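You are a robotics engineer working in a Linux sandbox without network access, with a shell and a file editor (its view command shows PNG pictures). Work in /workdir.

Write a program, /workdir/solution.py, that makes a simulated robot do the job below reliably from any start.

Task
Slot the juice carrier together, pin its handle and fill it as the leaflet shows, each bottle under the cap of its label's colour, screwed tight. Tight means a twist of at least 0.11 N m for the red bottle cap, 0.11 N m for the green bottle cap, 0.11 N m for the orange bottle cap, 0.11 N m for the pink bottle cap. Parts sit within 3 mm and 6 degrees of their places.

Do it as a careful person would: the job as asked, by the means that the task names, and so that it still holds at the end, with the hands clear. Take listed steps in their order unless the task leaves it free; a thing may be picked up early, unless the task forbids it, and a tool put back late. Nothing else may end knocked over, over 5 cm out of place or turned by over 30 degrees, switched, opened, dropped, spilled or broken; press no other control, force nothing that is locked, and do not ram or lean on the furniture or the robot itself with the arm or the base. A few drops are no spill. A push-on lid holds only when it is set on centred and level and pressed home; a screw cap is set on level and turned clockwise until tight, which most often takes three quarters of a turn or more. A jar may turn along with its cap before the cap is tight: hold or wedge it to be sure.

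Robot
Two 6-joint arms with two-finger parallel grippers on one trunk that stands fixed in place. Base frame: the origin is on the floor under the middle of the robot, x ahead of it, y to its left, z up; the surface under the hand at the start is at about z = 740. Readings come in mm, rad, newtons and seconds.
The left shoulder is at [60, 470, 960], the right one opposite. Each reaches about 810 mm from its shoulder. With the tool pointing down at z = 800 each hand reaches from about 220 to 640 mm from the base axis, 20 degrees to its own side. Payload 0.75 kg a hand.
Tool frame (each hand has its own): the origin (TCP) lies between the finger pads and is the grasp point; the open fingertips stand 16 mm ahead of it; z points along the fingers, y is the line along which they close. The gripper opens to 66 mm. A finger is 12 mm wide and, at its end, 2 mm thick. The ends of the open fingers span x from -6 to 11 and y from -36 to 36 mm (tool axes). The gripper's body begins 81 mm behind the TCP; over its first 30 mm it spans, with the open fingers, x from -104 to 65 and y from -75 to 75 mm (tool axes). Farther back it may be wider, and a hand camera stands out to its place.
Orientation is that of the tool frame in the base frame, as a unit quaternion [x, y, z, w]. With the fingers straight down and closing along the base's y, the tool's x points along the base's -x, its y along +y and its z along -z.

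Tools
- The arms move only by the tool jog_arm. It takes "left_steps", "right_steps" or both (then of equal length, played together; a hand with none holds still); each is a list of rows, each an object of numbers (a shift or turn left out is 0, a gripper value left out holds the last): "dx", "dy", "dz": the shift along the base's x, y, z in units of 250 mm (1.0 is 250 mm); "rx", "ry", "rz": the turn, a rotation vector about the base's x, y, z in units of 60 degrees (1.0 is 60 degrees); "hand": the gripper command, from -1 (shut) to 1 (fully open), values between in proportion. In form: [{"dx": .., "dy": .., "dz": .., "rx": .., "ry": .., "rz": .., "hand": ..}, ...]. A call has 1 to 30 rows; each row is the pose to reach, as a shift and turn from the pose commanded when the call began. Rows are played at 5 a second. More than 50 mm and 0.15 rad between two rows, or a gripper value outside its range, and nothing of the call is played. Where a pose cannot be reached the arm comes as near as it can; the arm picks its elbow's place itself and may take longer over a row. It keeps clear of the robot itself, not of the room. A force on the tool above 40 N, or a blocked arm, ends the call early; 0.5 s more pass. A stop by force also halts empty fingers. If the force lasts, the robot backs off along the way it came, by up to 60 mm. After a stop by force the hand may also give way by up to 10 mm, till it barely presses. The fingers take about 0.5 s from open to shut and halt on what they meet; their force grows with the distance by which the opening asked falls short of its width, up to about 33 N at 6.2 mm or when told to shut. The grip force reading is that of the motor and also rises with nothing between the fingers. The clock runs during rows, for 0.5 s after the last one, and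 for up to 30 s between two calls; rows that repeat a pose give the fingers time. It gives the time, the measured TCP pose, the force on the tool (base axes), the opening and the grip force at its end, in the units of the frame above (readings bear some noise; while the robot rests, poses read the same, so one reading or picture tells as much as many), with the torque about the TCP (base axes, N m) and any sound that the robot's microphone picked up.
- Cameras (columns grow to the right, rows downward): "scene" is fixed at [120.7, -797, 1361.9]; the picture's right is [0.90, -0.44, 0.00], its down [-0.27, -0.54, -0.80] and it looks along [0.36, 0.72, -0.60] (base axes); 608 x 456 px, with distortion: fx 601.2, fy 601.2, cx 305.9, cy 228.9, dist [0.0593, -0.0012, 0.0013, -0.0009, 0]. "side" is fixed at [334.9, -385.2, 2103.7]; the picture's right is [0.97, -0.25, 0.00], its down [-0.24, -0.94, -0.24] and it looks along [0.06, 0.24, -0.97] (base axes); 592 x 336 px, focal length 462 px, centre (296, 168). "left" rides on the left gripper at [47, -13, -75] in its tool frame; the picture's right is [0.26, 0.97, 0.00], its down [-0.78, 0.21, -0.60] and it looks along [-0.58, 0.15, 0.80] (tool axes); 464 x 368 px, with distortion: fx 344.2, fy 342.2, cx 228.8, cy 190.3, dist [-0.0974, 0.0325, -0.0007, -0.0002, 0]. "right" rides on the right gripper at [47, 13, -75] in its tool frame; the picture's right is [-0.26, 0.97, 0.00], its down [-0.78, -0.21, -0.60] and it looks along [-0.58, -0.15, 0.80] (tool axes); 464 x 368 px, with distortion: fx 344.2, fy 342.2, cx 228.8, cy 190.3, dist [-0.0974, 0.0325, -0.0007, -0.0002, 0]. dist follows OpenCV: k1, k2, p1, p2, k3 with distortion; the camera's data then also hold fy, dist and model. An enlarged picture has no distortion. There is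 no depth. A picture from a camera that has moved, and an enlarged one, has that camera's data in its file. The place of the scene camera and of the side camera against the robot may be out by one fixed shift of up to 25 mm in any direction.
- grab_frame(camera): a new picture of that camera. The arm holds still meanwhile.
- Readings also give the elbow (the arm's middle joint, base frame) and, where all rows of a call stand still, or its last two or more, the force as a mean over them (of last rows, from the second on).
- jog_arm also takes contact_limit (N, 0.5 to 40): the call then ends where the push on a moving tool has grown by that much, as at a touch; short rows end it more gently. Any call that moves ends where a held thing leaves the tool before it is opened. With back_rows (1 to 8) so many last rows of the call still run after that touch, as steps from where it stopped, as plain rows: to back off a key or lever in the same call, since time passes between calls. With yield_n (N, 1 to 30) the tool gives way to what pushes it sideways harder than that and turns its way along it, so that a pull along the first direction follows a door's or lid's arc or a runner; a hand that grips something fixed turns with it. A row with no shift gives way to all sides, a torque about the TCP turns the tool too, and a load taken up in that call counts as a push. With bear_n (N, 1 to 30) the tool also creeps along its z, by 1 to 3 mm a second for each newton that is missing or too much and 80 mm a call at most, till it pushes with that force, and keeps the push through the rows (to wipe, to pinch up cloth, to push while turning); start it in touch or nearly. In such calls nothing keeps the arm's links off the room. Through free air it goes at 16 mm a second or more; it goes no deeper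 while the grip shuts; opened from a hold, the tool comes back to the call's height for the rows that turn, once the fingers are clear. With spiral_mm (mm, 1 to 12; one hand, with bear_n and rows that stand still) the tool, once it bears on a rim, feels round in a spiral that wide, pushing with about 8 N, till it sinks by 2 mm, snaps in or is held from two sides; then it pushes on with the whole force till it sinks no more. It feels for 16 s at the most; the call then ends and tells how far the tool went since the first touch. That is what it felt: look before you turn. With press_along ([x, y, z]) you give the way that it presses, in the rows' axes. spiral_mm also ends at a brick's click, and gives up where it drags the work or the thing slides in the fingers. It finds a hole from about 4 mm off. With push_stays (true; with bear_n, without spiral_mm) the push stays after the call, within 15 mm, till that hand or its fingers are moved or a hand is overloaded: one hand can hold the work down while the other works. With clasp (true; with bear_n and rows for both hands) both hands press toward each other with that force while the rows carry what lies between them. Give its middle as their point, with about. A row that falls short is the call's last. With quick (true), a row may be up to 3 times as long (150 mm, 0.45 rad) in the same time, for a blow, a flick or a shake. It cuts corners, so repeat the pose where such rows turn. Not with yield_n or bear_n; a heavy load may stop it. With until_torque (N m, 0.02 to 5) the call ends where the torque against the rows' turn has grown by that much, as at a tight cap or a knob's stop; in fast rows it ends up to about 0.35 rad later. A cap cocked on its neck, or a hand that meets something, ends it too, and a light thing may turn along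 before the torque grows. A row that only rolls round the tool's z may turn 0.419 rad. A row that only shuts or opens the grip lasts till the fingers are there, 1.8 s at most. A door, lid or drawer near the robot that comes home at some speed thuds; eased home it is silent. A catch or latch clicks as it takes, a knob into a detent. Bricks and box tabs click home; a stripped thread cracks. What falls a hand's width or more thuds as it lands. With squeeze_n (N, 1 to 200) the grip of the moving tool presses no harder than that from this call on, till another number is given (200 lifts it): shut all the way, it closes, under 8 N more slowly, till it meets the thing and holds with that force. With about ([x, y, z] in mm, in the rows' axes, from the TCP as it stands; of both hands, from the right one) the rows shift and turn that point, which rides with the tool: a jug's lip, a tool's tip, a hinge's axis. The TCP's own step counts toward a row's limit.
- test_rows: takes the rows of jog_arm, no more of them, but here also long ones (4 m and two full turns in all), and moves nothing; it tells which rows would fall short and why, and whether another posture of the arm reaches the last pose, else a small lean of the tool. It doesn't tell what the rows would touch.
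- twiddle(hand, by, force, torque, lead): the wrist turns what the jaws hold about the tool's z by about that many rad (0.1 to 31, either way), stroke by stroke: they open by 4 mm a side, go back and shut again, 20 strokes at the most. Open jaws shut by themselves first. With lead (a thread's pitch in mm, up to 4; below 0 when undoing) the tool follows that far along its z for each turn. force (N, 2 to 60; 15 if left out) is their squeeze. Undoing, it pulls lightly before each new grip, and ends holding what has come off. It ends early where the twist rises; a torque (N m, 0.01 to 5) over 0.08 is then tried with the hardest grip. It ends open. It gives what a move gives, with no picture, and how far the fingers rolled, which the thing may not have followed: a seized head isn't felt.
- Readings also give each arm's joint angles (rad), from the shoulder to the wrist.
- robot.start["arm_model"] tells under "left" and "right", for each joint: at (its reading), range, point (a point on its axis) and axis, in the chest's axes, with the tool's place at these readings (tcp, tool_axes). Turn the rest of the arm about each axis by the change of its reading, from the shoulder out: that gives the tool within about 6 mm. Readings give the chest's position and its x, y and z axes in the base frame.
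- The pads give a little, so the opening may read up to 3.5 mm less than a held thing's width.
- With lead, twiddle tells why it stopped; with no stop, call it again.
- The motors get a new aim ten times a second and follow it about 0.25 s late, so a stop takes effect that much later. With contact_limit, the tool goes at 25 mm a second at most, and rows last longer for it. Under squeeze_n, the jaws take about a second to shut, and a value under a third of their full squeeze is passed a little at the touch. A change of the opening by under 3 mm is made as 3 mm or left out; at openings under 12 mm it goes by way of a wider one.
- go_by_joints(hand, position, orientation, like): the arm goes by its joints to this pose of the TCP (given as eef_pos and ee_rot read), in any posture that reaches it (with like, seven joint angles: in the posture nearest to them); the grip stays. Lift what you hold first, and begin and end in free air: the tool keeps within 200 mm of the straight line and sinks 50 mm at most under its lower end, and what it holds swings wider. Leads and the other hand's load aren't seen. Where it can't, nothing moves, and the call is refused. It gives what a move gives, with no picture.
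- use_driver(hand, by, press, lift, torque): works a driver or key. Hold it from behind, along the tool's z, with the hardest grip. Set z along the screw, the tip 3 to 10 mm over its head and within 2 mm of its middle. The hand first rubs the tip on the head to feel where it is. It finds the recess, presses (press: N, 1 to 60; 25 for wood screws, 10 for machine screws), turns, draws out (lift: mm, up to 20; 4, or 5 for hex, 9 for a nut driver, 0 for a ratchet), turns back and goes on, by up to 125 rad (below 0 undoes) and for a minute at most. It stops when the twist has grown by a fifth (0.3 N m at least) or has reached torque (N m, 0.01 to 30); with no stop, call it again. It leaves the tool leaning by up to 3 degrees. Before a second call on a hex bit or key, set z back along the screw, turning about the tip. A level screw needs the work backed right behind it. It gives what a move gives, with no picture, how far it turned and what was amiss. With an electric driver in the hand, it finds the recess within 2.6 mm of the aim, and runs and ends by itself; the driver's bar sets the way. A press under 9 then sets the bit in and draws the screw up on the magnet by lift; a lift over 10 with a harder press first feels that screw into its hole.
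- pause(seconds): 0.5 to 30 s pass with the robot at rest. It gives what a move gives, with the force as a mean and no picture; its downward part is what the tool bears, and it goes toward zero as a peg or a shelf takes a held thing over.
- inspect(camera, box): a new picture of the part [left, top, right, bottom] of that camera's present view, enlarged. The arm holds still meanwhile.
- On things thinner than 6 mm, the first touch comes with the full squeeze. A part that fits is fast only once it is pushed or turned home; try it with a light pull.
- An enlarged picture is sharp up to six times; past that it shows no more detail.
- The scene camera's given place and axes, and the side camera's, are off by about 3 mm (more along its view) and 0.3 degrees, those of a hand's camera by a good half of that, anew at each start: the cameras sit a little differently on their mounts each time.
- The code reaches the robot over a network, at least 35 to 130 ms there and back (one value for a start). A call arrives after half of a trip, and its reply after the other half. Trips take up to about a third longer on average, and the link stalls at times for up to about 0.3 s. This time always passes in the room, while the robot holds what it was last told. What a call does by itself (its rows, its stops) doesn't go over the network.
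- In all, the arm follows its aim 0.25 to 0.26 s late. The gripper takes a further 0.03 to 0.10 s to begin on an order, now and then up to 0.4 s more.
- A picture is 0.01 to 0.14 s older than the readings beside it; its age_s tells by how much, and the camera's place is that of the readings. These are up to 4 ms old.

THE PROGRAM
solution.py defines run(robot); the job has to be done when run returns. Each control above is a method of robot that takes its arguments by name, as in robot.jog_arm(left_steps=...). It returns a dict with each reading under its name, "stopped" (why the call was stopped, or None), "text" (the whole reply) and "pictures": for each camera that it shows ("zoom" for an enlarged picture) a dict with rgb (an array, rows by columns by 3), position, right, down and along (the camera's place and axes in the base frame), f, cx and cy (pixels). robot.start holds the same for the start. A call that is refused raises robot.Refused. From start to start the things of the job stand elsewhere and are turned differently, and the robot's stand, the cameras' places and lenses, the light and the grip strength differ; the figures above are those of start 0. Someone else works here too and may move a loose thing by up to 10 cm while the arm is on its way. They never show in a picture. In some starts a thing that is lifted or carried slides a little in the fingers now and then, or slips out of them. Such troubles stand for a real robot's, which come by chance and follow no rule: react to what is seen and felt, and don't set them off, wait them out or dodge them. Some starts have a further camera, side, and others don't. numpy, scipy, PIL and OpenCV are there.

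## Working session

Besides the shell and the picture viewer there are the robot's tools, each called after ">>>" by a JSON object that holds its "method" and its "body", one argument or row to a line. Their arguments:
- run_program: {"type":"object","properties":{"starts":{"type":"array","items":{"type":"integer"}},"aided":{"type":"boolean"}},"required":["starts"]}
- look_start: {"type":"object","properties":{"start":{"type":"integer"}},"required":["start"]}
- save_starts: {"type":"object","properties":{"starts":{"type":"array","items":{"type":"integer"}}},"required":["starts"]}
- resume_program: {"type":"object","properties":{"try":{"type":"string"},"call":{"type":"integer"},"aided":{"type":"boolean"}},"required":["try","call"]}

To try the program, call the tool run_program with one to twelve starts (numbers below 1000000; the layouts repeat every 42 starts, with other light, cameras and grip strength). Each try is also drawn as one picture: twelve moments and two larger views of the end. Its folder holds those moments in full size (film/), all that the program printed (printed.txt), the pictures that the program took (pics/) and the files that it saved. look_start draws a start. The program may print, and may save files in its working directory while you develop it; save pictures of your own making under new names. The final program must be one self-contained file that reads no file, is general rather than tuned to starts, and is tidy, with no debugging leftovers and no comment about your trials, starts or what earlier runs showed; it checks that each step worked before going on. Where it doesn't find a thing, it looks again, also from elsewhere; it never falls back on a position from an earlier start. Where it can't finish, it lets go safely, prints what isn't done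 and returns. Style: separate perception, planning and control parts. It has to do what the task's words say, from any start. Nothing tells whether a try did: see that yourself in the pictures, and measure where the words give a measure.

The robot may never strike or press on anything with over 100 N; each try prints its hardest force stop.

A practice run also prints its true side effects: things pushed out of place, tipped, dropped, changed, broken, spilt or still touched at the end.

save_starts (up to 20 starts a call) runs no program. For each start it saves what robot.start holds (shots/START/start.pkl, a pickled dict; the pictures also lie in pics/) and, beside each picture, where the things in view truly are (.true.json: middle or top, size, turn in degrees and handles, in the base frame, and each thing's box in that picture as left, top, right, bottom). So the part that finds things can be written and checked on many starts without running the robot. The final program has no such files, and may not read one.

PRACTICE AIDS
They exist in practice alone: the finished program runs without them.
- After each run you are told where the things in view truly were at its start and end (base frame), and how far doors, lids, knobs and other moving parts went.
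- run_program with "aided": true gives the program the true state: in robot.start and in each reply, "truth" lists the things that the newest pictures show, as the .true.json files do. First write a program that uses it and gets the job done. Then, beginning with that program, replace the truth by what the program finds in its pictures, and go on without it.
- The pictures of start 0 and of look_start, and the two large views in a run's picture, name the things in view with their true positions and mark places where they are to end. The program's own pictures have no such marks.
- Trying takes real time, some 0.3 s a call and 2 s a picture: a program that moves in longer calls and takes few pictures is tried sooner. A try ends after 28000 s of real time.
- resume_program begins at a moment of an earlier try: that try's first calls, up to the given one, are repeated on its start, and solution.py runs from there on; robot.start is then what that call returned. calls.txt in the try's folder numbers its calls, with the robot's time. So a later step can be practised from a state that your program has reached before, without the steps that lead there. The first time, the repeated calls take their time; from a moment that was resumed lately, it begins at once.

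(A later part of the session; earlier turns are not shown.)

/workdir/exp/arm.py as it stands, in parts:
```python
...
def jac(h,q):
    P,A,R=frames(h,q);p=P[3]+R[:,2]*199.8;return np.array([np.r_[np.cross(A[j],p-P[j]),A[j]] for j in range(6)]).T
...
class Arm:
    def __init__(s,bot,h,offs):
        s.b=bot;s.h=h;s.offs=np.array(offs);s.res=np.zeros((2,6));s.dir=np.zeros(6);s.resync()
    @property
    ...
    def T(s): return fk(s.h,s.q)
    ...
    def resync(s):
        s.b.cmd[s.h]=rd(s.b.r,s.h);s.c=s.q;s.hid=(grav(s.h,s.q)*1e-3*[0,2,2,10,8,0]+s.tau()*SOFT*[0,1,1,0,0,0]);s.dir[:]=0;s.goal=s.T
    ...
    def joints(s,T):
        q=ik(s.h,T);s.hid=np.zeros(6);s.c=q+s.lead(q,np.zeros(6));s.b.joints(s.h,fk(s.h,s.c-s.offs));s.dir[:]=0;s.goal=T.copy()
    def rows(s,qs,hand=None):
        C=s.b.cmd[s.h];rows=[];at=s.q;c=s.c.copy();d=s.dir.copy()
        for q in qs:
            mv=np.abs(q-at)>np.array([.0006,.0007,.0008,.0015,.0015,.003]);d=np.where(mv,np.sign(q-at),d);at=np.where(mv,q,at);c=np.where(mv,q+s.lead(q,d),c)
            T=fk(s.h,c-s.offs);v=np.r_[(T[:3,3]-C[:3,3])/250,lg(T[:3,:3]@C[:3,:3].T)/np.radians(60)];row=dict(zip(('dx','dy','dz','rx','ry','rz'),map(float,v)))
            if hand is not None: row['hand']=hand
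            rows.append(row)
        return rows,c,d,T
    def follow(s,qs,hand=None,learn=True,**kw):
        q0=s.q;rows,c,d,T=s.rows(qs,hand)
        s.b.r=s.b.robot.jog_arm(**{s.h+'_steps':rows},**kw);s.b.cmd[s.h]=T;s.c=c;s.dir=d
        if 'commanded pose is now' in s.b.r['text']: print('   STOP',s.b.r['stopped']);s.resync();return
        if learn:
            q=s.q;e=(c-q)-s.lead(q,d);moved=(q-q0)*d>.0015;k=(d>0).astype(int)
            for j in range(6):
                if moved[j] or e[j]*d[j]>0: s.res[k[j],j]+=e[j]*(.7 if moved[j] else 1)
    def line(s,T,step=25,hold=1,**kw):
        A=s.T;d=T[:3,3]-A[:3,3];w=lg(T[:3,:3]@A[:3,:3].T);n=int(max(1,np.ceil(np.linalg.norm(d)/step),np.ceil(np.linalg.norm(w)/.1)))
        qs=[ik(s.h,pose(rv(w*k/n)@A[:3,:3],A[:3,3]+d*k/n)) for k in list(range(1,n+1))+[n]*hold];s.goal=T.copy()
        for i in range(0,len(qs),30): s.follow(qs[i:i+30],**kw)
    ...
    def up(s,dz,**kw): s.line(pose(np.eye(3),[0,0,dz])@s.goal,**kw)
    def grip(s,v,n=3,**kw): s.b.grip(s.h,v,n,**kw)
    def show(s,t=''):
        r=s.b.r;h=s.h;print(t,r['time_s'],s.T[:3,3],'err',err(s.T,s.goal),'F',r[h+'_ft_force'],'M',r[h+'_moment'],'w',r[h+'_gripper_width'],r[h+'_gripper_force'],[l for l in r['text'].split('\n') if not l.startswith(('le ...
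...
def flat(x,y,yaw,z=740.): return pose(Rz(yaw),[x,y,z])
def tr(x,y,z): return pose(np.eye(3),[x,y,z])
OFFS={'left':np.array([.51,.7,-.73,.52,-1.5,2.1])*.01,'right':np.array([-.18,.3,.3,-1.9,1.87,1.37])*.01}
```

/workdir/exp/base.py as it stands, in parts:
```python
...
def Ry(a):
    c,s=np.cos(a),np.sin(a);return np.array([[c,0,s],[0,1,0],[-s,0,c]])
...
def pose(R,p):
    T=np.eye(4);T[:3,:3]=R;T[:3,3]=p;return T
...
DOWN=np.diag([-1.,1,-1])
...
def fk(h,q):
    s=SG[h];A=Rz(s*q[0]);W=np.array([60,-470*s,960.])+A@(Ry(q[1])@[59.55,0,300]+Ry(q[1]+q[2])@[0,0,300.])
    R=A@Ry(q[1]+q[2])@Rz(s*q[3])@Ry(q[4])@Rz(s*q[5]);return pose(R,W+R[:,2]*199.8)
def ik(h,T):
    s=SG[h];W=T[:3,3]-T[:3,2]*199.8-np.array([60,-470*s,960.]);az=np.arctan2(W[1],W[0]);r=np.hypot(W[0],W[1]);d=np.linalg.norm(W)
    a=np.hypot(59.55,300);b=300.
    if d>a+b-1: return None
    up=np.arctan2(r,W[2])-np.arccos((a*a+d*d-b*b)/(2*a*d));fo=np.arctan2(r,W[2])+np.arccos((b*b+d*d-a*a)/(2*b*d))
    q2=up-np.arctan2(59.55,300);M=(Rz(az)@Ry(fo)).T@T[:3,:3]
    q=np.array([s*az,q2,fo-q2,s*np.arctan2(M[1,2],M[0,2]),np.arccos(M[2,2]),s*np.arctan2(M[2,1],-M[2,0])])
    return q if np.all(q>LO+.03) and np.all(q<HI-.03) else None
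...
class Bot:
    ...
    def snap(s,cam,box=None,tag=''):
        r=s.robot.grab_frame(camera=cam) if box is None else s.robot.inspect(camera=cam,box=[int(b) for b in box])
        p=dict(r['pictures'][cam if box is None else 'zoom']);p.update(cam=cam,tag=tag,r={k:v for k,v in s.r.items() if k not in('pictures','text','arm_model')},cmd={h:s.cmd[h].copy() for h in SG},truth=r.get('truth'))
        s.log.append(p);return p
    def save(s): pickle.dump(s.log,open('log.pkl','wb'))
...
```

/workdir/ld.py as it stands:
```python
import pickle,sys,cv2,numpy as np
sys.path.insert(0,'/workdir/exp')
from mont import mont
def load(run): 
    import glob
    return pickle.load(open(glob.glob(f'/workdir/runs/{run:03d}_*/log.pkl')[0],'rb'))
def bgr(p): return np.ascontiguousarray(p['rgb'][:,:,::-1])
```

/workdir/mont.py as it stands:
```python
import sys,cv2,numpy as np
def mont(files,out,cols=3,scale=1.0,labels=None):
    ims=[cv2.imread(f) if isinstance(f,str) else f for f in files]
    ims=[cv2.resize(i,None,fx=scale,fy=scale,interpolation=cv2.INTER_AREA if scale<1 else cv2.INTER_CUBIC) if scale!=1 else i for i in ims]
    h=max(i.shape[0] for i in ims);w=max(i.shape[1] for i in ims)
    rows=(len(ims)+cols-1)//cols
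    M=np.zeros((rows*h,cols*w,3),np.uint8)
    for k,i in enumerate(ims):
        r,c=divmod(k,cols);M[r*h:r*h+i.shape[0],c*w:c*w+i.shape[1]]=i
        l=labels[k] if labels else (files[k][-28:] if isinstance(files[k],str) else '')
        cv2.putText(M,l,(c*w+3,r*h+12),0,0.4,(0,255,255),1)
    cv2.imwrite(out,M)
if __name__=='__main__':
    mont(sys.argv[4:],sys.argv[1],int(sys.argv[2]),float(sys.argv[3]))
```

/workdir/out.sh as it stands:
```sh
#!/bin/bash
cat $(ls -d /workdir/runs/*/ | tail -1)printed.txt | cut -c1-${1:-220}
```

```bash
cd /workdir && ./out.sh 420
```

```text
[('pomegranat', [301.0, -178.0, 788.0], 109.0, 0, [740.0, 835.0], {}), ('red bottle', [447.0, -115.0, 747.0], -19.0, 0, [740.0, 755.0], {})]
at cap 6.8 [ 446.3 -115.8  759.7] err [-0.7 -0.8 -1.3 -0.2  0.2  0.1] F [-3.3, -1.6, 4.8] M [-0.27, 0.19, 0.02] w 45.9 0.2 []
shut 8.2 [ 446.8 -115.8  759.4] err [-0.2 -0.8 -1.6 -0.1  0.2  0.1] F [-2.3, -0.6, 5.8] M [-0.31, 0.11, 0.07] w 29.6 25.0 []
down 19.8 [ 301.1 -177.8  861.7] err [ 0.1  0.2  0.7 -0.  -0.2  0.1] F [0.7, 0.8, 4.4] M [-0.25, 0.17, -0.01] w 29.6 24.9 []
down 20.9 [ 300.7 -178.   859.4] err [-0.3 -0.   0.4 -0.1 -0.1  0.1] F [-0.1, -0.8, 3.5] M [-0.3, 0.14, 0.02] w 29.6 25.1 []
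down 21.9 [ 301.1 -178.4  857.9] err [ 0.1 -0.4  0.9  0.1  0.2 -0.2] F [-0.3, -0.5, 4.1] M [-0.18, 0.25, -0.05] w 29.6 24.7 []
down 23.0 [ 300.8 -178.5  855.5] err [-0.2 -0.5  0.5  0.1  0.1 -0.2] F [0.9, 1.5, 3.4] M [-0.2, 0.27, -0.02] w 29.6 24.9 []
down 24.4 [ 300.6 -177.8  854. ] err [-0.4  0.2  1.   0.1  0.2 -0.1] F [-3.0, -2.4, 4.6] M [-0.24, 0.26, 0.0] w 29.6 25.4 []
down 25.4 [ 300.7 -177.6  851.8] err [-0.3  0.4  0.8  0.1  0.1 -0.1] F [1.6, 0.3, 4.0] M [-0.22, 0.28, -0.03] w 29.6 24.7 []
down 26.5 [ 300.6 -177.6  849.1] err [-0.4  0.4  0.1  0.   0.2 -0.1] F [1.6, 1.0, 3.3] M [-0.21, 0.25, -0.02] w 29.6 24.6 []
down 27.6 [ 300.9 -177.2  848.9] err [-0.1  0.8  1.9  0.1  0.1 -0.1] F [2.3, 2.5, 11.5] M [-0.39, 0.35, -0.01] w 29.6 25.1 []
down 28.6 [ 301.2 -176.8  848.7] err [ 0.2  1.2  3.7  0.2  0.  -0.1] F [1.3, 0.8, 13.4] M [-0.4, 0.33, -0.03] w 29.6 24.9 []
[('pomegranat', [301.0, -178.0, 788.0], 109.0, 0, [740.0, 836.0], {}), ('red bottle', [302.0, -178.0, 836.0], -20.0, 0, [828.0, 844.0], {})]
['time_s: 37.1', 'left_eef_pos: [257.5, -56.8, 870.4]', 'left_ee_rot: [0.462, 0.737, -0.247, 0.426]'] ['chest axes: [[1.0, 0.0, 0.0], [0.0, 1.0, 0.0], [0.0, 0.0, 1.0]]', 'fingers rolled: 1.571', 'strokes: 2']
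tw 37.1 [ 300.6 -177.1  844.1] err [0. 0. 0. 0. 0. 0.] F [2.0, 3.3, 1.4] M [-0.24, 0.21, 0.02] w 45.6 0.0 ['fingers rolled: 1.571', 'strokes: 2']
[('pomegranat', [302.0, -172.0, 788.0], 92.0, 0, [740.0, 835.0], {}), ('red bottle', [302.0, -172.0, 835.0], -108.0, 0, [828.0, 843.0], {})]
['time_s: 51.8', 'left_eef_pos: [257.3, -56.5, 869.1]', 'left_ee_rot: [0.463, 0.738, -0.246, 0.425]'] ['chest axes: [[1.0, 0.0, 0.0], [0.0, 1.0, 0.0], [0.0, 0.0, 1.0]]', 'fingers rolled: 1.571', 'strokes: 2']
tw 51.8 [ 300.1 -178.1  843.3] err [0. 0. 0. 0. 0. 0.] F [2.6, 1.9, -0.2] M [-0.1, 0.12, -0.02] w 46.2 0.1 ['fingers rolled: 1.571', 'strokes: 2']
[('pomegranat', [306.0, -176.0, 788.0], 24.0, 0, [740.0, 835.0], {}), ('red bottle', [306.0, -176.0, 835.0], 162.0, 0, [828.0, 843.0], {})]
['time_s: 66.0', 'left_eef_pos: [257.1, -56.4, 868.2]', 'left_ee_rot: [0.463, 0.738, -0.246, 0.425]'] ['chest axes: [[1.0, 0.0, 0.0], [0.0, 1.0, 0.0], [0.0, 0.0, 1.0]]', 'fingers rolled: 1.571', 'strokes: 2']
tw 66.0 [ 300.5 -178.3  842.9] err [0. 0. 0. 0. 0. 0.] F [3.1, 2.6, 1.0] M [-0.24, 0.17, 0.01] w 45.2 0.0 ['fingers rolled: 1.571', 'strokes: 2']
[('pomegranat', [302.0, -180.0, 788.0], -57.0, 0, [740.0, 835.0], {}), ('red bottle', [302.0, -180.0, 835.0], 72.0, 0, [828.0, 843.0], {})]
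['time_s: 87.3', 'left_eef_pos: [256.9, -56.2, 867.5]', 'left_ee_rot: [0.463, 0.738, -0.246, 0.425]'] ['chest axes: [[1.0, 0.0, 0.0], [0.0, 1.0, 0.0], [0.0, 0.0, 1.0]]', 'fingers rolled: 1.571', 'strokes: 2']
tw 87.3 [ 299.9 -178.6  842.3] err [0. 0. 0. 0. 0. 0.] F [2.5, 2.8, -1.0] M [-0.14, 0.1, -0.02] w 45.6 0.0 ['fingers rolled: 1.571', 'strokes: 2']
[('pomegranat', [301.0, -176.0, 788.0], -139.0, 0, [740.0, 835.0], {}), ('red bottle', [301.0, -176.0, 835.0], -17.0, 0, [828.0, 843.0], {})]
press 5 91.2 [ 302.  -175.8  841.9] err [0. 0. 0. 0. 0. 0.] F [-2.0, -1.4, 9.6] M [-0.16, 0.06, 0.0] w 28.9 25.2 []
press 5 93.3 [ 302.2 -175.6  841.9] err [0. 0. 0. 0. 0. 0.] F [0.2, 0.3, 9.5] M [-0.3, 0.24, -0.03] w 28.9 25.2 []
press 5 95.4 [ 302.6 -175.5  841.7] err [0. 0. 0. 0. 0. 0.] F [1.3, 2.1, 10.0] M [-0.29, 0.17, -0.03] w 28.9 24.4 []
[('pomegranat', [306.0, -172.0, 788.0], -158.0, 0, [740.0, 836.0], {}), ('red bottle', [306.0, -173.0, 835.0], -61.0, 0, [827.0, 843.0], {})]
back 104.1 [ 302.2 -177.4  845.3] err [1.2 0.6 0.3 0.1 0.7 0.4] F [-0.2, 0.1, -7.4] M [0.2, -0.25, 0.04] w 42.8 0.0 []
press 10 107.7 [ 306.3 -169.   844.5] err [0. 0. 0. 0. 0. 0.] F [-2.6, -2.1, 11.4] M [0.22, -0.19, 0.02] w 28.9 24.0 []
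press 10 109.7 [ 306.4 -168.9  844.4] err [0. 0. 0. 0. 0. 0.] F [-0.5, -0.3, 12.2] M [-0.15, -0.1, 0.07] w 28.9 24.0 []
press 10 111.8 [ 306.2 -168.7  844.3] err [0. 0. 0. 0. 0. 0.] F [0.0, -0.4, 13.8] M [-0.34, 0.21, -0.01] w 28.9 24.7 []
[('pomegranat', [312.0, -166.0, 788.0], -168.0, 1, [740.0, 836.0], {}), ('red bottle', [312.0, -167.0, 835.0], -103.0, 1, [827.0, 843.0], {})]
back 117.2 [ 299.9 -175.7  843.5] err [-1.1  2.3 -1.5  0.4 -0.2  1. ] F [6.5, 7.4, -5.1] M [0.31, -0.14, -0.06] w 42.8 0.1 []
press 15 120.8 [ 302.2 -169.1  843.3] err [0. 0. 0. 0. 0. 0.] F [-4.0, -3.2, 16.5] M [0.03, -0.09, 0.01] w 23.1 25.1 []
press 15 122.9 [ 301.3 -167.4  843.3] err [0. 0. 0. 0. 0. 0.] F [-1.2, 0.1, 16.0] M [-0.13, -0.01, 0.02] w 23.1 24.7 []
press 15 125.0 [ 301.  -166.1  843.3] err [0. 0. 0. 0. 0. 0.] F [-3.3, -2.8, 18.2] M [-0.09, -0.3, 0.11] w 23.1 25.1 []
[('pomegranat', [317.0, -161.0, 788.0], -170.0, 2, [740.0, 836.0], {}), ('red bottle', [317.0, -163.0, 835.0], -141.0, 2, [827.0, 843.0], {})]
back 130.4 [ 299.  -181.7  844.3] err [-2.  -3.7 -0.7 -0.2  0.  -0.1] F [0.0, 0.8, -8.7] M [0.19, -0.3, 0.07] w 43.2 0.0 []
press 20 133.9 [ 305.  -175.5  815.9] err [0. 0. 0. 0. 0. 0.] F [2.2, 1.5, 5.5] M [-0.18, 0.24, -0.07] w 0.0 18.5 []
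press 20 136.0 [ 305.1 -173.7  774. ] err [0. 0. 0. 0. 0. 0.] F [0.0, 0.6, 3.7] M [-0.2, 0.23, -0.04] w 0.0 17.7 []
stopped stopped in row 7 (right hand): the force on the tool passed its limit at 40 N (the readings are from after the stop); the commanded pose is now the measured one
press 20 137.9 [ 304.1 -174.3  755. ] err [0. 0. 0. 0. 0. 0.] F [-0.4, -0.3, -0.5] M [0.27, -0.18, -0.09] w 0.0 0.1 ['stopped in row 7 (right hand): the force on the tool passed its limit at 40 N (the readings are from after the stop); the commanded pose is now the measured one']
[('pomegranat', [369.0, -121.0, 758.0], 125.0, 91, [732.0, 784.0], {}), ('red bottle', [406.0, -93.0, 757.0], -25.0, 91, [741.0, 773.0], {})]
back 143.1 [ 302.6 -175.6  845.8] err [1.6 2.4 0.8 0.3 0.  0.3] F [0.5, 0.4, -7.5] M [0.28, -0.15, -0.05] w 42.8 0.0 []
press 28 146.6 [ 306.6 -169.2  815.3] err [0. 0. 0. 0. 0. 0.] F [0.7, 0.5, 4.2] M [-0.23, 0.25, -0.06] w 0.0 17.1 []
press 28 148.7 [ 307.4 -167.6  773.2] err [0. 0. 0. 0. 0. 0.] F [0.9, -0.8, 4.4] M [-0.22, 0.26, -0.05] w 0.0 18.0 []
stopped stopped in row 7 (right hand): the force on the tool passed its limit at 51 N (the readings are from after the stop); the commanded pose is now the measured one
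press 28 150.6 [ 307.9 -166.7  755.2] err [0. 0. 0. 0. 0. 0.] F [-0.1, -0.5, -1.0] M [0.25, -0.23, -0.06] w 0.0 0.0 ['stopped in row 7 (right hand): the force on the tool passed its limit at 51 N (the readings are from after the stop); the commanded pose is now the measured one']
[('pomegranat', [369.0, -121.0, 758.0], 125.0, 91, [732.0, 784.0], {}), ('red bottle', [406.0, -93.0, 757.0], -25.0, 91, [741.0, 773.0], {})]
back 155.8 [ 301.6 -179.9  844.3] err [ 0.6 -1.9 -0.7 -0.2 -0.  -0.6] F [0.6, 0.5, -7.2] M [0.32, -0.18, -0.03] w 42.5 0.0 []
```

```bash
cd /workdir && python3 - <<'E'
from ld import *
L=load(10)
ims=[bgr(p) for p in L if p['tag'] in('z','held')]
mont(ims[:8],'v/a.png',4,1)
E
```

```text
(no output)
```

View /workdir/v/a.png

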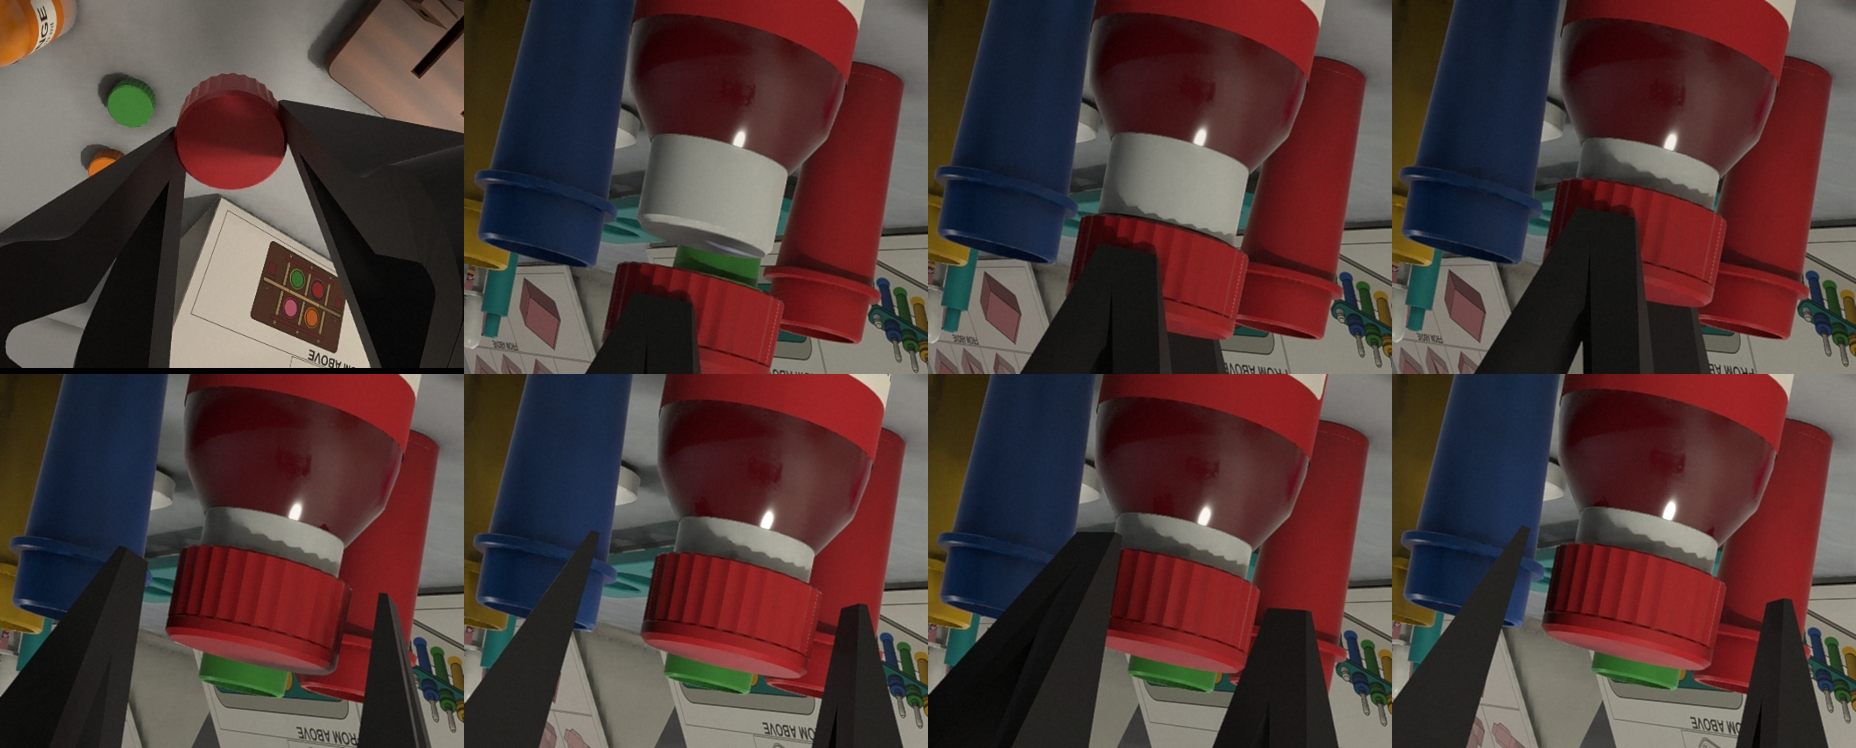

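```bash
cd /workdir && python3 - <<'E'
s=open('exp/arm.py').read()
s=s.replace("s.res=np.zeros((2,6));s.dir=np.zeros(6);s.resync()","s.res=np.zeros((2,6));s.dir=np.zeros(6);s.push=np.zeros(3);s.resync()")
s=s.replace("T=fk(s.h,c-s.offs);v=np.r_","T=fk(s.h,c+SOFT*(jac(s.h,q)[:3].T@s.push/1000)-s.offs);v=np.r_")
s=s.replace("        if learn:\n","        if learn and not s.push.any():\n")
open('exp/arm.py','w').write(s)
E
cat > exp/e6.py <<'E'
def full(b,name):
    p=b.snap('side',tag='truth');return [(t['centre'],t['yaw'],t['tilt'],t['foot_top_z']) for t in p['truth'] if any(n in t['name'] for n in name.split('|'))]
def run(robot):
    b=Bot(robot);L=Arm(b,'left',OFFS['left']);R=Arm(b,'right',OFFS['right'])
    N='pome|red bottle cap'
    try:
        H=pose(Ry(-np.radians(15))@DOWN,[0,0,0])@tr(0,0,-14)
        G=flat(447,-115,.8,749)@H
        R.joints(tr(0,0,140)@G);R.grip(.4);R.line(tr(0,0,30)@G);R.line(G,step=8);R.show('at cap');R.grip(-1);R.show('shut');R.up(130);b.snap('right',tag='held')
        G=flat(301,-178,1.2,749+88)@H
        R.line(tr(0,0,30)@G);R.line(tr(0,0,10)@G,step=5);R.line(G,step=2,learn=False);R.show('on');print(full(b,N))
        c=[301,-178]
        for k,n in enumerate([10]*3+[15]*6+[20]*3+[28]*3):
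            R.push=np.array([0,0,-n*1.]);q=ik('right',flat(*c,1.2,837)@H);R.follow([q]*2);R.show(f'  press {n}')
            R.follow([ik('right',flat(*c,a,837)@H) for a in list(np.linspace(1.2,.4,10))+[.4]*2]);R.show('  turned')
            t=full(b,N);print(k,n,t,(t[1][1]-t[0][1])%360);c=t[1][0][:2]
            R.push=np.zeros(3);R.follow([ik('right',flat(*c,.4,837)@H)],learn=False);R.grip(.25)
            R.follow([ik('right',flat(*c,a,837)@H) for a in list(np.linspace(.4,1.2,8))+[1.2]]);R.show('  back');R.grip(-1)
        R.grip(.4);R.up(100)
    finally: b.save()
E
cat exp/base.py exp/arm.py exp/e6.py > solution.py
```

```text
(no output)
```

>>> {"method": "run_program", "body": {
  "starts": [11],
  "aided": true
}}

```text
start 11: the program crashed; ended at 126 s after 85 calls; force stops 0; side effects: none; picture: runs/011_start11/film.png
truly, at the start (base frame, mm): carrier floor middle [370.0, 49.0, 762.0], turned -92.0 degrees; cross board middle [328.0, 294.0, 775.0], turned -87.0 degrees; cross board middle [362.0, 296.0, 775.0], turned -87.0 degrees; cross board middle [396.0, 297.0, 775.0], turned -87.0 degrees; side board middle [430.0, 299.0, 770.0], turned -87.0 degrees; side board middle [464.0, 300.0, 770.0], turned -87.0 degrees; handle board middle [498.0, 302.0, 814.0], turned -87.0 degrees; locking pin middle [262.0, -114.0, 748.0], turned -131.0 degrees; locking pin middle [232.0, 134.0, 748.0], turned -92.0 degrees; pomegranate juice bottle middle [301.0, -178.0, 788.0], turned 109.0 degrees; apple juice bottle middle [512.0, 98.0, 788.0], turned -169.0 degrees; orange juice bottle middle [489.0, -219.0, 788.0], turned -115.0 degrees; raspberry juice bottle middle [396.0, -177.0, 788.0], turned -52.0 degrees; red bottle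 cap middle [447.0, -115.0, 747.0], turned -19.0 degrees; green bottle cap middle [520.0, -148.0, 747.0], turned -144.0 degrees; orange bottle cap middle [580.0, -142.0, 747.0], turned 58.0 degrees
truly, at the end (base frame, mm): carrier floor middle [370.0, 49.0, 762.0], turned -92.0 degrees; cross board middle [328.0, 294.0, 775.0], turned -87.0 degrees; cross board middle [362.0, 296.0, 775.0], turned -87.0 degrees; cross board middle [396.0, 297.0, 775.0], turned -87.0 degrees; side board middle [430.0, 299.0, 770.0], turned -87.0 degrees; side board middle [464.0, 300.0, 770.0], turned -87.0 degrees; handle board middle [498.0, 302.0, 814.0], turned -87.0 degrees; locking pin middle [255.0, -112.0, 748.0], turned -146.0 degrees; locking pin middle [232.0, 134.0, 748.0], turned -92.0 degrees; pomegranate juice bottle middle [296.0, -125.0, 758.0], turned -8.0 degrees; apple juice bottle middle [512.0, 98.0, 788.0], turned -169.0 degrees; orange juice bottle middle [489.0, -219.0, 788.0], turned -115.0 degrees; raspberry juice bottle middle [396.0, -177.0, 788.0], turned -52.0 degrees; red bottle cap middle [301.0, -81.0, 756.0], turned 172.0 degrees; green bottle cap middle [520.0, -148.0, 747.0], turned -144.0 degrees; orange bottle cap middle [580.0, -142.0, 747.0], turned 58.0 degrees
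.0]), ([300.0, -176.0, 833.0], 2.0, 0, [825.0, 840.0])] 254.0
  back 98.8 [ 298.5 -179.7  850.3] err [-1.2  1.7 -0.2 -0.2 -0.   0.2] F [-3.3, -4.2, 3.3] M [-0.29, 0.18, 0.09] w 41.1 0.0 []
  press 15 101.3 [ 298.  -179.4  850. ] err [-1.7  2.  -0.5 -0.1  0.1  0.3] F [2.6, 4.2, 11.3] M [0.15, -0.16, -0.04] w 29.2 25.7 []
  turned 104.3 [ 296.5 -177.9  848.5] err [ -3.2   3.4  -2.   -0.2   0.3 -45.8] F [-2.0, -4.0, 20.2] M [0.3, -0.16, 0.0] w 29.2 24.8 []
8 15 [([301.0, -176.0, 788.0], 108.0, 0, [740.0, 836.0]), ([301.0, -176.0, 833.0], -44.0, 0, [825.0, 840.0])] 208.0
  back 109.4 [ 299.3 -180.   850.2] err [-0.4  1.3 -0.3 -0.3  0.   0.1] F [-6.5, -6.2, 0.6] M [0.15, -0.3, 0.0] w 41.5 0.0 []
  press 20 111.9 [ 298.  -179.4  846.7] err [-1.7  1.9 -3.8 -0.3  0.6  0.2] F [0.3, 1.8, 23.3] M [0.09, 0.1, -0.04] w 29.6 24.9 []
  turned 114.9 [ 291.8 -180.3  841.4] err [ -7.9   1.1  -9.2  -1.7   0.6 -45.7] F [-2.1, -1.1, 17.8] M [0.29, -0.18, 0.12] w 28.9 25.2 []
9 20 [([299.0, -177.0, 789.0], 107.0, 3, [740.0, 837.0]), ([297.0, -178.0, 833.0], -83.0, 3, [825.0, 841.0])] 170.0
  back 119.9 [ 295.1 -182.   849.6] err [-4.6 -0.6 -0.9 -0.2  0.2  0.2] F [-5.9, -5.8, 0.3] M [0.14, -0.28, -0.01] w 41.1 0.1 []
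  press 20 122.5 [ 287.4 -190.8  837.1] err [-12.3  -9.4 -13.4  -2.1   1.8   0.3] F [-0.2, -0.3, 1.2] M [0.28, -0.18, -0.08] w 0.0 14.5 []
  turned 125.5 [ 281.2 -195.2  826.6] err [-18.5 -13.9 -24.   -4.8   1.5 -46.1] F [-3.9, -7.1, -0.1] M [0.32, -0.13, -0.02] w 0.0 14.7 []
10 20 [([296.0, -125.0, 758.0], -8.0, 92, [730.0, 786.0]), ([301.0, -81.0, 756.0], 172.0, 92, [736.0, 777.0])] 180.0
Traceback (most recent call last):
  File "solution.py", line 145, in run
    R.push=np.zeros(3);R.follow([ik('right',flat(*c,.4,837)@H)],learn=False);R.grip(.25)
                       ~~~~~~~~^^^^^^^^^^^^^^^^^^^^^^^^^^^^^^^^^^^^^^^^^^^^^
  File "solution.py", line 101, in follow
    s.b.r=s.b.robot.jog_arm(**{s.h+'_steps':rows},**kw);s.b.cmd[s.h]=T;s.c=c;s.dir=d
          ~~~~~~~~~~~~~~~~~^^^^^^^^^^^^^^^^^^^^^^^^^^^^
Refused: row 1 steps farther than a row can; nothing moved
```

```bash
cd /workdir && ./out.sh 170 | grep -v 'press '
```

```text
at cap 6.5 [ 443.9 -119.1  760.2] err [-0.6 -1.5 -2.4 -0.3  0.2 -0.1] F [-7.0, -6.8, 3.9] M [-0.18, 0.32, 0.01] w 45.9 0.0 []
shut 8.0 [ 444.7 -118.1  760.4] err [ 0.2 -0.5 -2.1 -0.2  0.2 -0.1] F [-7.0, -7.2, 2.8] M [0.19, -0.29, 0.02] w 29.6 25.0 []
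on 16.5 [ 301.1 -178.9  855.8] err [ 1.4  2.4  5.2  0.7 -0.4  0. ] F [-1.9, -1.6, 14.7] M [-0.25, 0.45, 0.14] w 29.6 25.5 []
[([301.0, -177.0, 788.0], 109.0, 1, [740.0, 836.0]), ([304.0, -177.0, 843.0], 4.0, 2, [834.0, 851.0])]
  turned 20.7 [ 295.2 -179.5  846.6] err [ -4.5   1.8  -3.9  -0.5   0.2 -45.8] F [-1.8, -1.9, 12.7] M [0.3, 0.06, -0.02] w 29.6 25.6 []
0 10 [([298.0, -178.0, 788.0], 110.0, 0, [740.0, 836.0]), ([298.0, -178.0, 836.0], -39.0, 0, [828.0, 843.0])] 211.0
  back 25.6 [ 296.6 -181.2  849.4] err [-3.1  0.2 -1.1 -0.1  0.1 -0.1] F [-5.6, -5.9, 1.4] M [0.16, -0.33, -0.02] w 41.5 0.1 []
  turned 31.2 [ 293.5 -179.5  848. ] err [ -6.2   1.9  -2.5  -0.6   0.2 -45.7] F [-2.1, -2.4, 12.3] M [0.4, -0.07, 0.04] w 29.2 25.3 []
1 10 [([297.0, -178.0, 788.0], 111.0, 0, [740.0, 836.0]), ([297.0, -178.0, 835.0], -83.0, 0, [828.0, 843.0])] 166.0
  back 36.1 [ 295.8 -181.8  849.2] err [-3.9 -0.4 -1.3 -0.1  0.1 -0.1] F [-6.4, -6.0, 0.7] M [0.13, -0.31, 0.01] w 41.1 0.1 []
  turned 41.7 [ 292.5 -178.9  848.3] err [ -7.1   2.5  -2.2  -0.1  -0.  -45.6] F [-2.8, -4.1, 12.8] M [0.46, -0.04, 0.0] w 29.2 25.1 []
2 10 [([298.0, -177.0, 788.0], 110.0, 0, [740.0, 836.0]), ([298.0, -177.0, 835.0], -129.0, 0, [827.0, 842.0])] 121.0
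  back 46.6 [ 296.7 -180.7  849.8] err [-3.   0.7 -0.7 -0.4  0.   0.2] F [-6.0, -5.1, 0.9] M [0.13, -0.33, 0.0] w 41.1 0.2 []
  turned 52.1 [ 294.  -178.8  848.2] err [ -5.7   2.6  -2.3  -0.3   0.1 -45.7] F [-2.9, -4.8, 19.9] M [0.23, -0.28, 0.13] w 29.2 25.4 []
3 15 [([299.0, -177.0, 788.0], 110.0, 0, [740.0, 836.0]), ([299.0, -177.0, 834.0], -176.0, 0, [827.0, 842.0])] 74.0
  back 57.0 [ 297.6 -180.   849.4] err [-2.1  1.3 -1.1 -0.1  0.4  0.1] F [-4.9, -5.4, 0.6] M [0.08, -0.17, 0.06] w 41.5 0.0 []
  turned 62.6 [ 296.4 -180.2  848.3] err [ -3.3   1.2  -2.2  -0.3   0.2 -45.8] F [-0.8, -3.9, 19.8] M [0.34, -0.09, 0.02] w 29.6 24.6 []
4 15 [([300.0, -178.0, 788.0], 109.0, 0, [740.0, 836.0]), ([300.0, -179.0, 834.0], 138.0, 1, [827.0, 842.0])] 29.0
  back 67.5 [ 298.2 -182.4  849.4] err [-1.5 -1.  -1.1 -0.2  0.2  0.2] F [-5.1, -4.8, 0.6] M [0.19, -0.34, -0.01] w 41.5 0.2 []
  turned 73.2 [ 294.  -180.   847.2] err [ -5.7   1.3  -3.4  -0.5   0.3 -45.3] F [-0.9, -0.7, 17.8] M [0.26, -0.23, 0.13] w 29.2 25.1 []
5 15 [([298.0, -178.0, 788.0], 109.0, 0, [740.0, 836.0]), ([298.0, -178.0, 834.0], 94.0, 0, [826.0, 841.0])] 345.0
  back 77.9 [ 296.3 -182.2  850. ] err [-3.4 -0.8 -0.6 -0.2  0.3 -0.3] F [-4.3, -5.5, 1.9] M [0.06, -0.2, 0.03] w 41.5 0.1 []
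  turned 83.5 [ 293.3 -179.8  848.1] err [ -6.4   1.6  -2.5  -0.5   0.1 -45.6] F [-0.9, -2.1, 19.3] M [0.01, -0.14, 0.08] w 29.2 24.9 []
6 15 [([299.0, -177.0, 788.0], 109.0, 0, [740.0, 836.0]), ([299.0, -177.0, 833.0], 49.0, 0, [826.0, 841.0])] 300.0
  back 88.3 [ 297.2 -181.   850.2] err [-2.5  0.4 -0.3 -0.2  0.2  0.1] F [-4.8, -3.5, 2.6] M [-0.07, -0.08, 0.06] w 41.1 0.0 []
  turned 93.9 [ 294.9 -178.4  847.9] err [ -4.8   2.9  -2.6  -0.3   0.4 -45.5] F [-2.5, -4.2, 19.7] M [0.33, -0.15, 0.04] w 29.2 24.8 []
7 15 [([300.0, -176.0, 788.0], 108.0, 0, [740.0, 836.0]), ([300.0, -176.0, 833.0], 2.0, 0, [825.0, 840.0])] 254.0
  back 98.8 [ 298.5 -179.7  850.3] err [-1.2  1.7 -0.2 -0.2 -0.   0.2] F [-3.3, -4.2, 3.3] M [-0.29, 0.18, 0.09] w 41.1 0.0 []
  turned 104.3 [ 296.5 -177.9  848.5] err [ -3.2   3.4  -2.   -0.2   0.3 -45.8] F [-2.0, -4.0, 20.2] M [0.3, -0.16, 0.0] w 29.2 24.8 []
8 15 [([301.0, -176.0, 788.0], 108.0, 0, [740.0, 836.0]), ([301.0, -176.0, 833.0], -44.0, 0, [825.0, 840.0])] 208.0
  back 109.4 [ 299.3 -180.   850.2] err [-0.4  1.3 -0.3 -0.3  0.   0.1] F [-6.5, -6.2, 0.6] M [0.15, -0.3, 0.0] w 41.5 0.0 []
  turned 114.9 [ 291.8 -180.3  841.4] err [ -7.9   1.1  -9.2  -1.7   0.6 -45.7] F [-2.1, -1.1, 17.8] M [0.29, -0.18, 0.12] w 28.9 25.2 []
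9 20 [([299.0, -177.0, 789.0], 107.0, 3, [740.0, 837.0]), ([297.0, -178.0, 833.0], -83.0, 3, [825.0, 841.0])] 170.0
  back 119.9 [ 295.1 -182.   849.6] err [-4.6 -0.6 -0.9 -0.2  0.2  0.2] F [-5.9, -5.8, 0.3] M [0.14, -0.28, -0.01] w 41.1 0.1 []
  turned 125.5 [ 281.2 -195.2  826.6] err [-18.5 -13.9 -24.   -4.8   1.5 -46.1] F [-3.9, -7.1, -0.1] M [0.32, -0.13, -0.02] w 0.0 14.7 []
10 20 [([296.0, -125.0, 758.0], -8.0, 92, [730.0, 786.0]), ([301.0, -81.0, 756.0], 172.0, 92, [736.0, 777.0])] 180.0
Traceback (most recent call last):
  File "solution.py", line 145, in run
    R.push=np.zeros(3);R.follow([ik('right',flat(*c,.4,837)@H)],learn=False);R.grip(.25)
                       ~~~~~~~~^^^^^^^^^^^^^^^^^^^^^^^^^^^^^^^^^^^^^^^^^^^^^
  File "solution.py", line 101, in follow
    s.b.r=s.b.robot.jog_arm(**{s.h+'_steps':rows},**kw);s.b.cmd[s.h]=T;s.c=c;s.dir=d
          ~~~~~~~~~~~~~~~~~^^^^^^^^^^^^^^^^^^^^^^^^^^^^
Refused: row 1 steps farther than a row can; nothing moved
```

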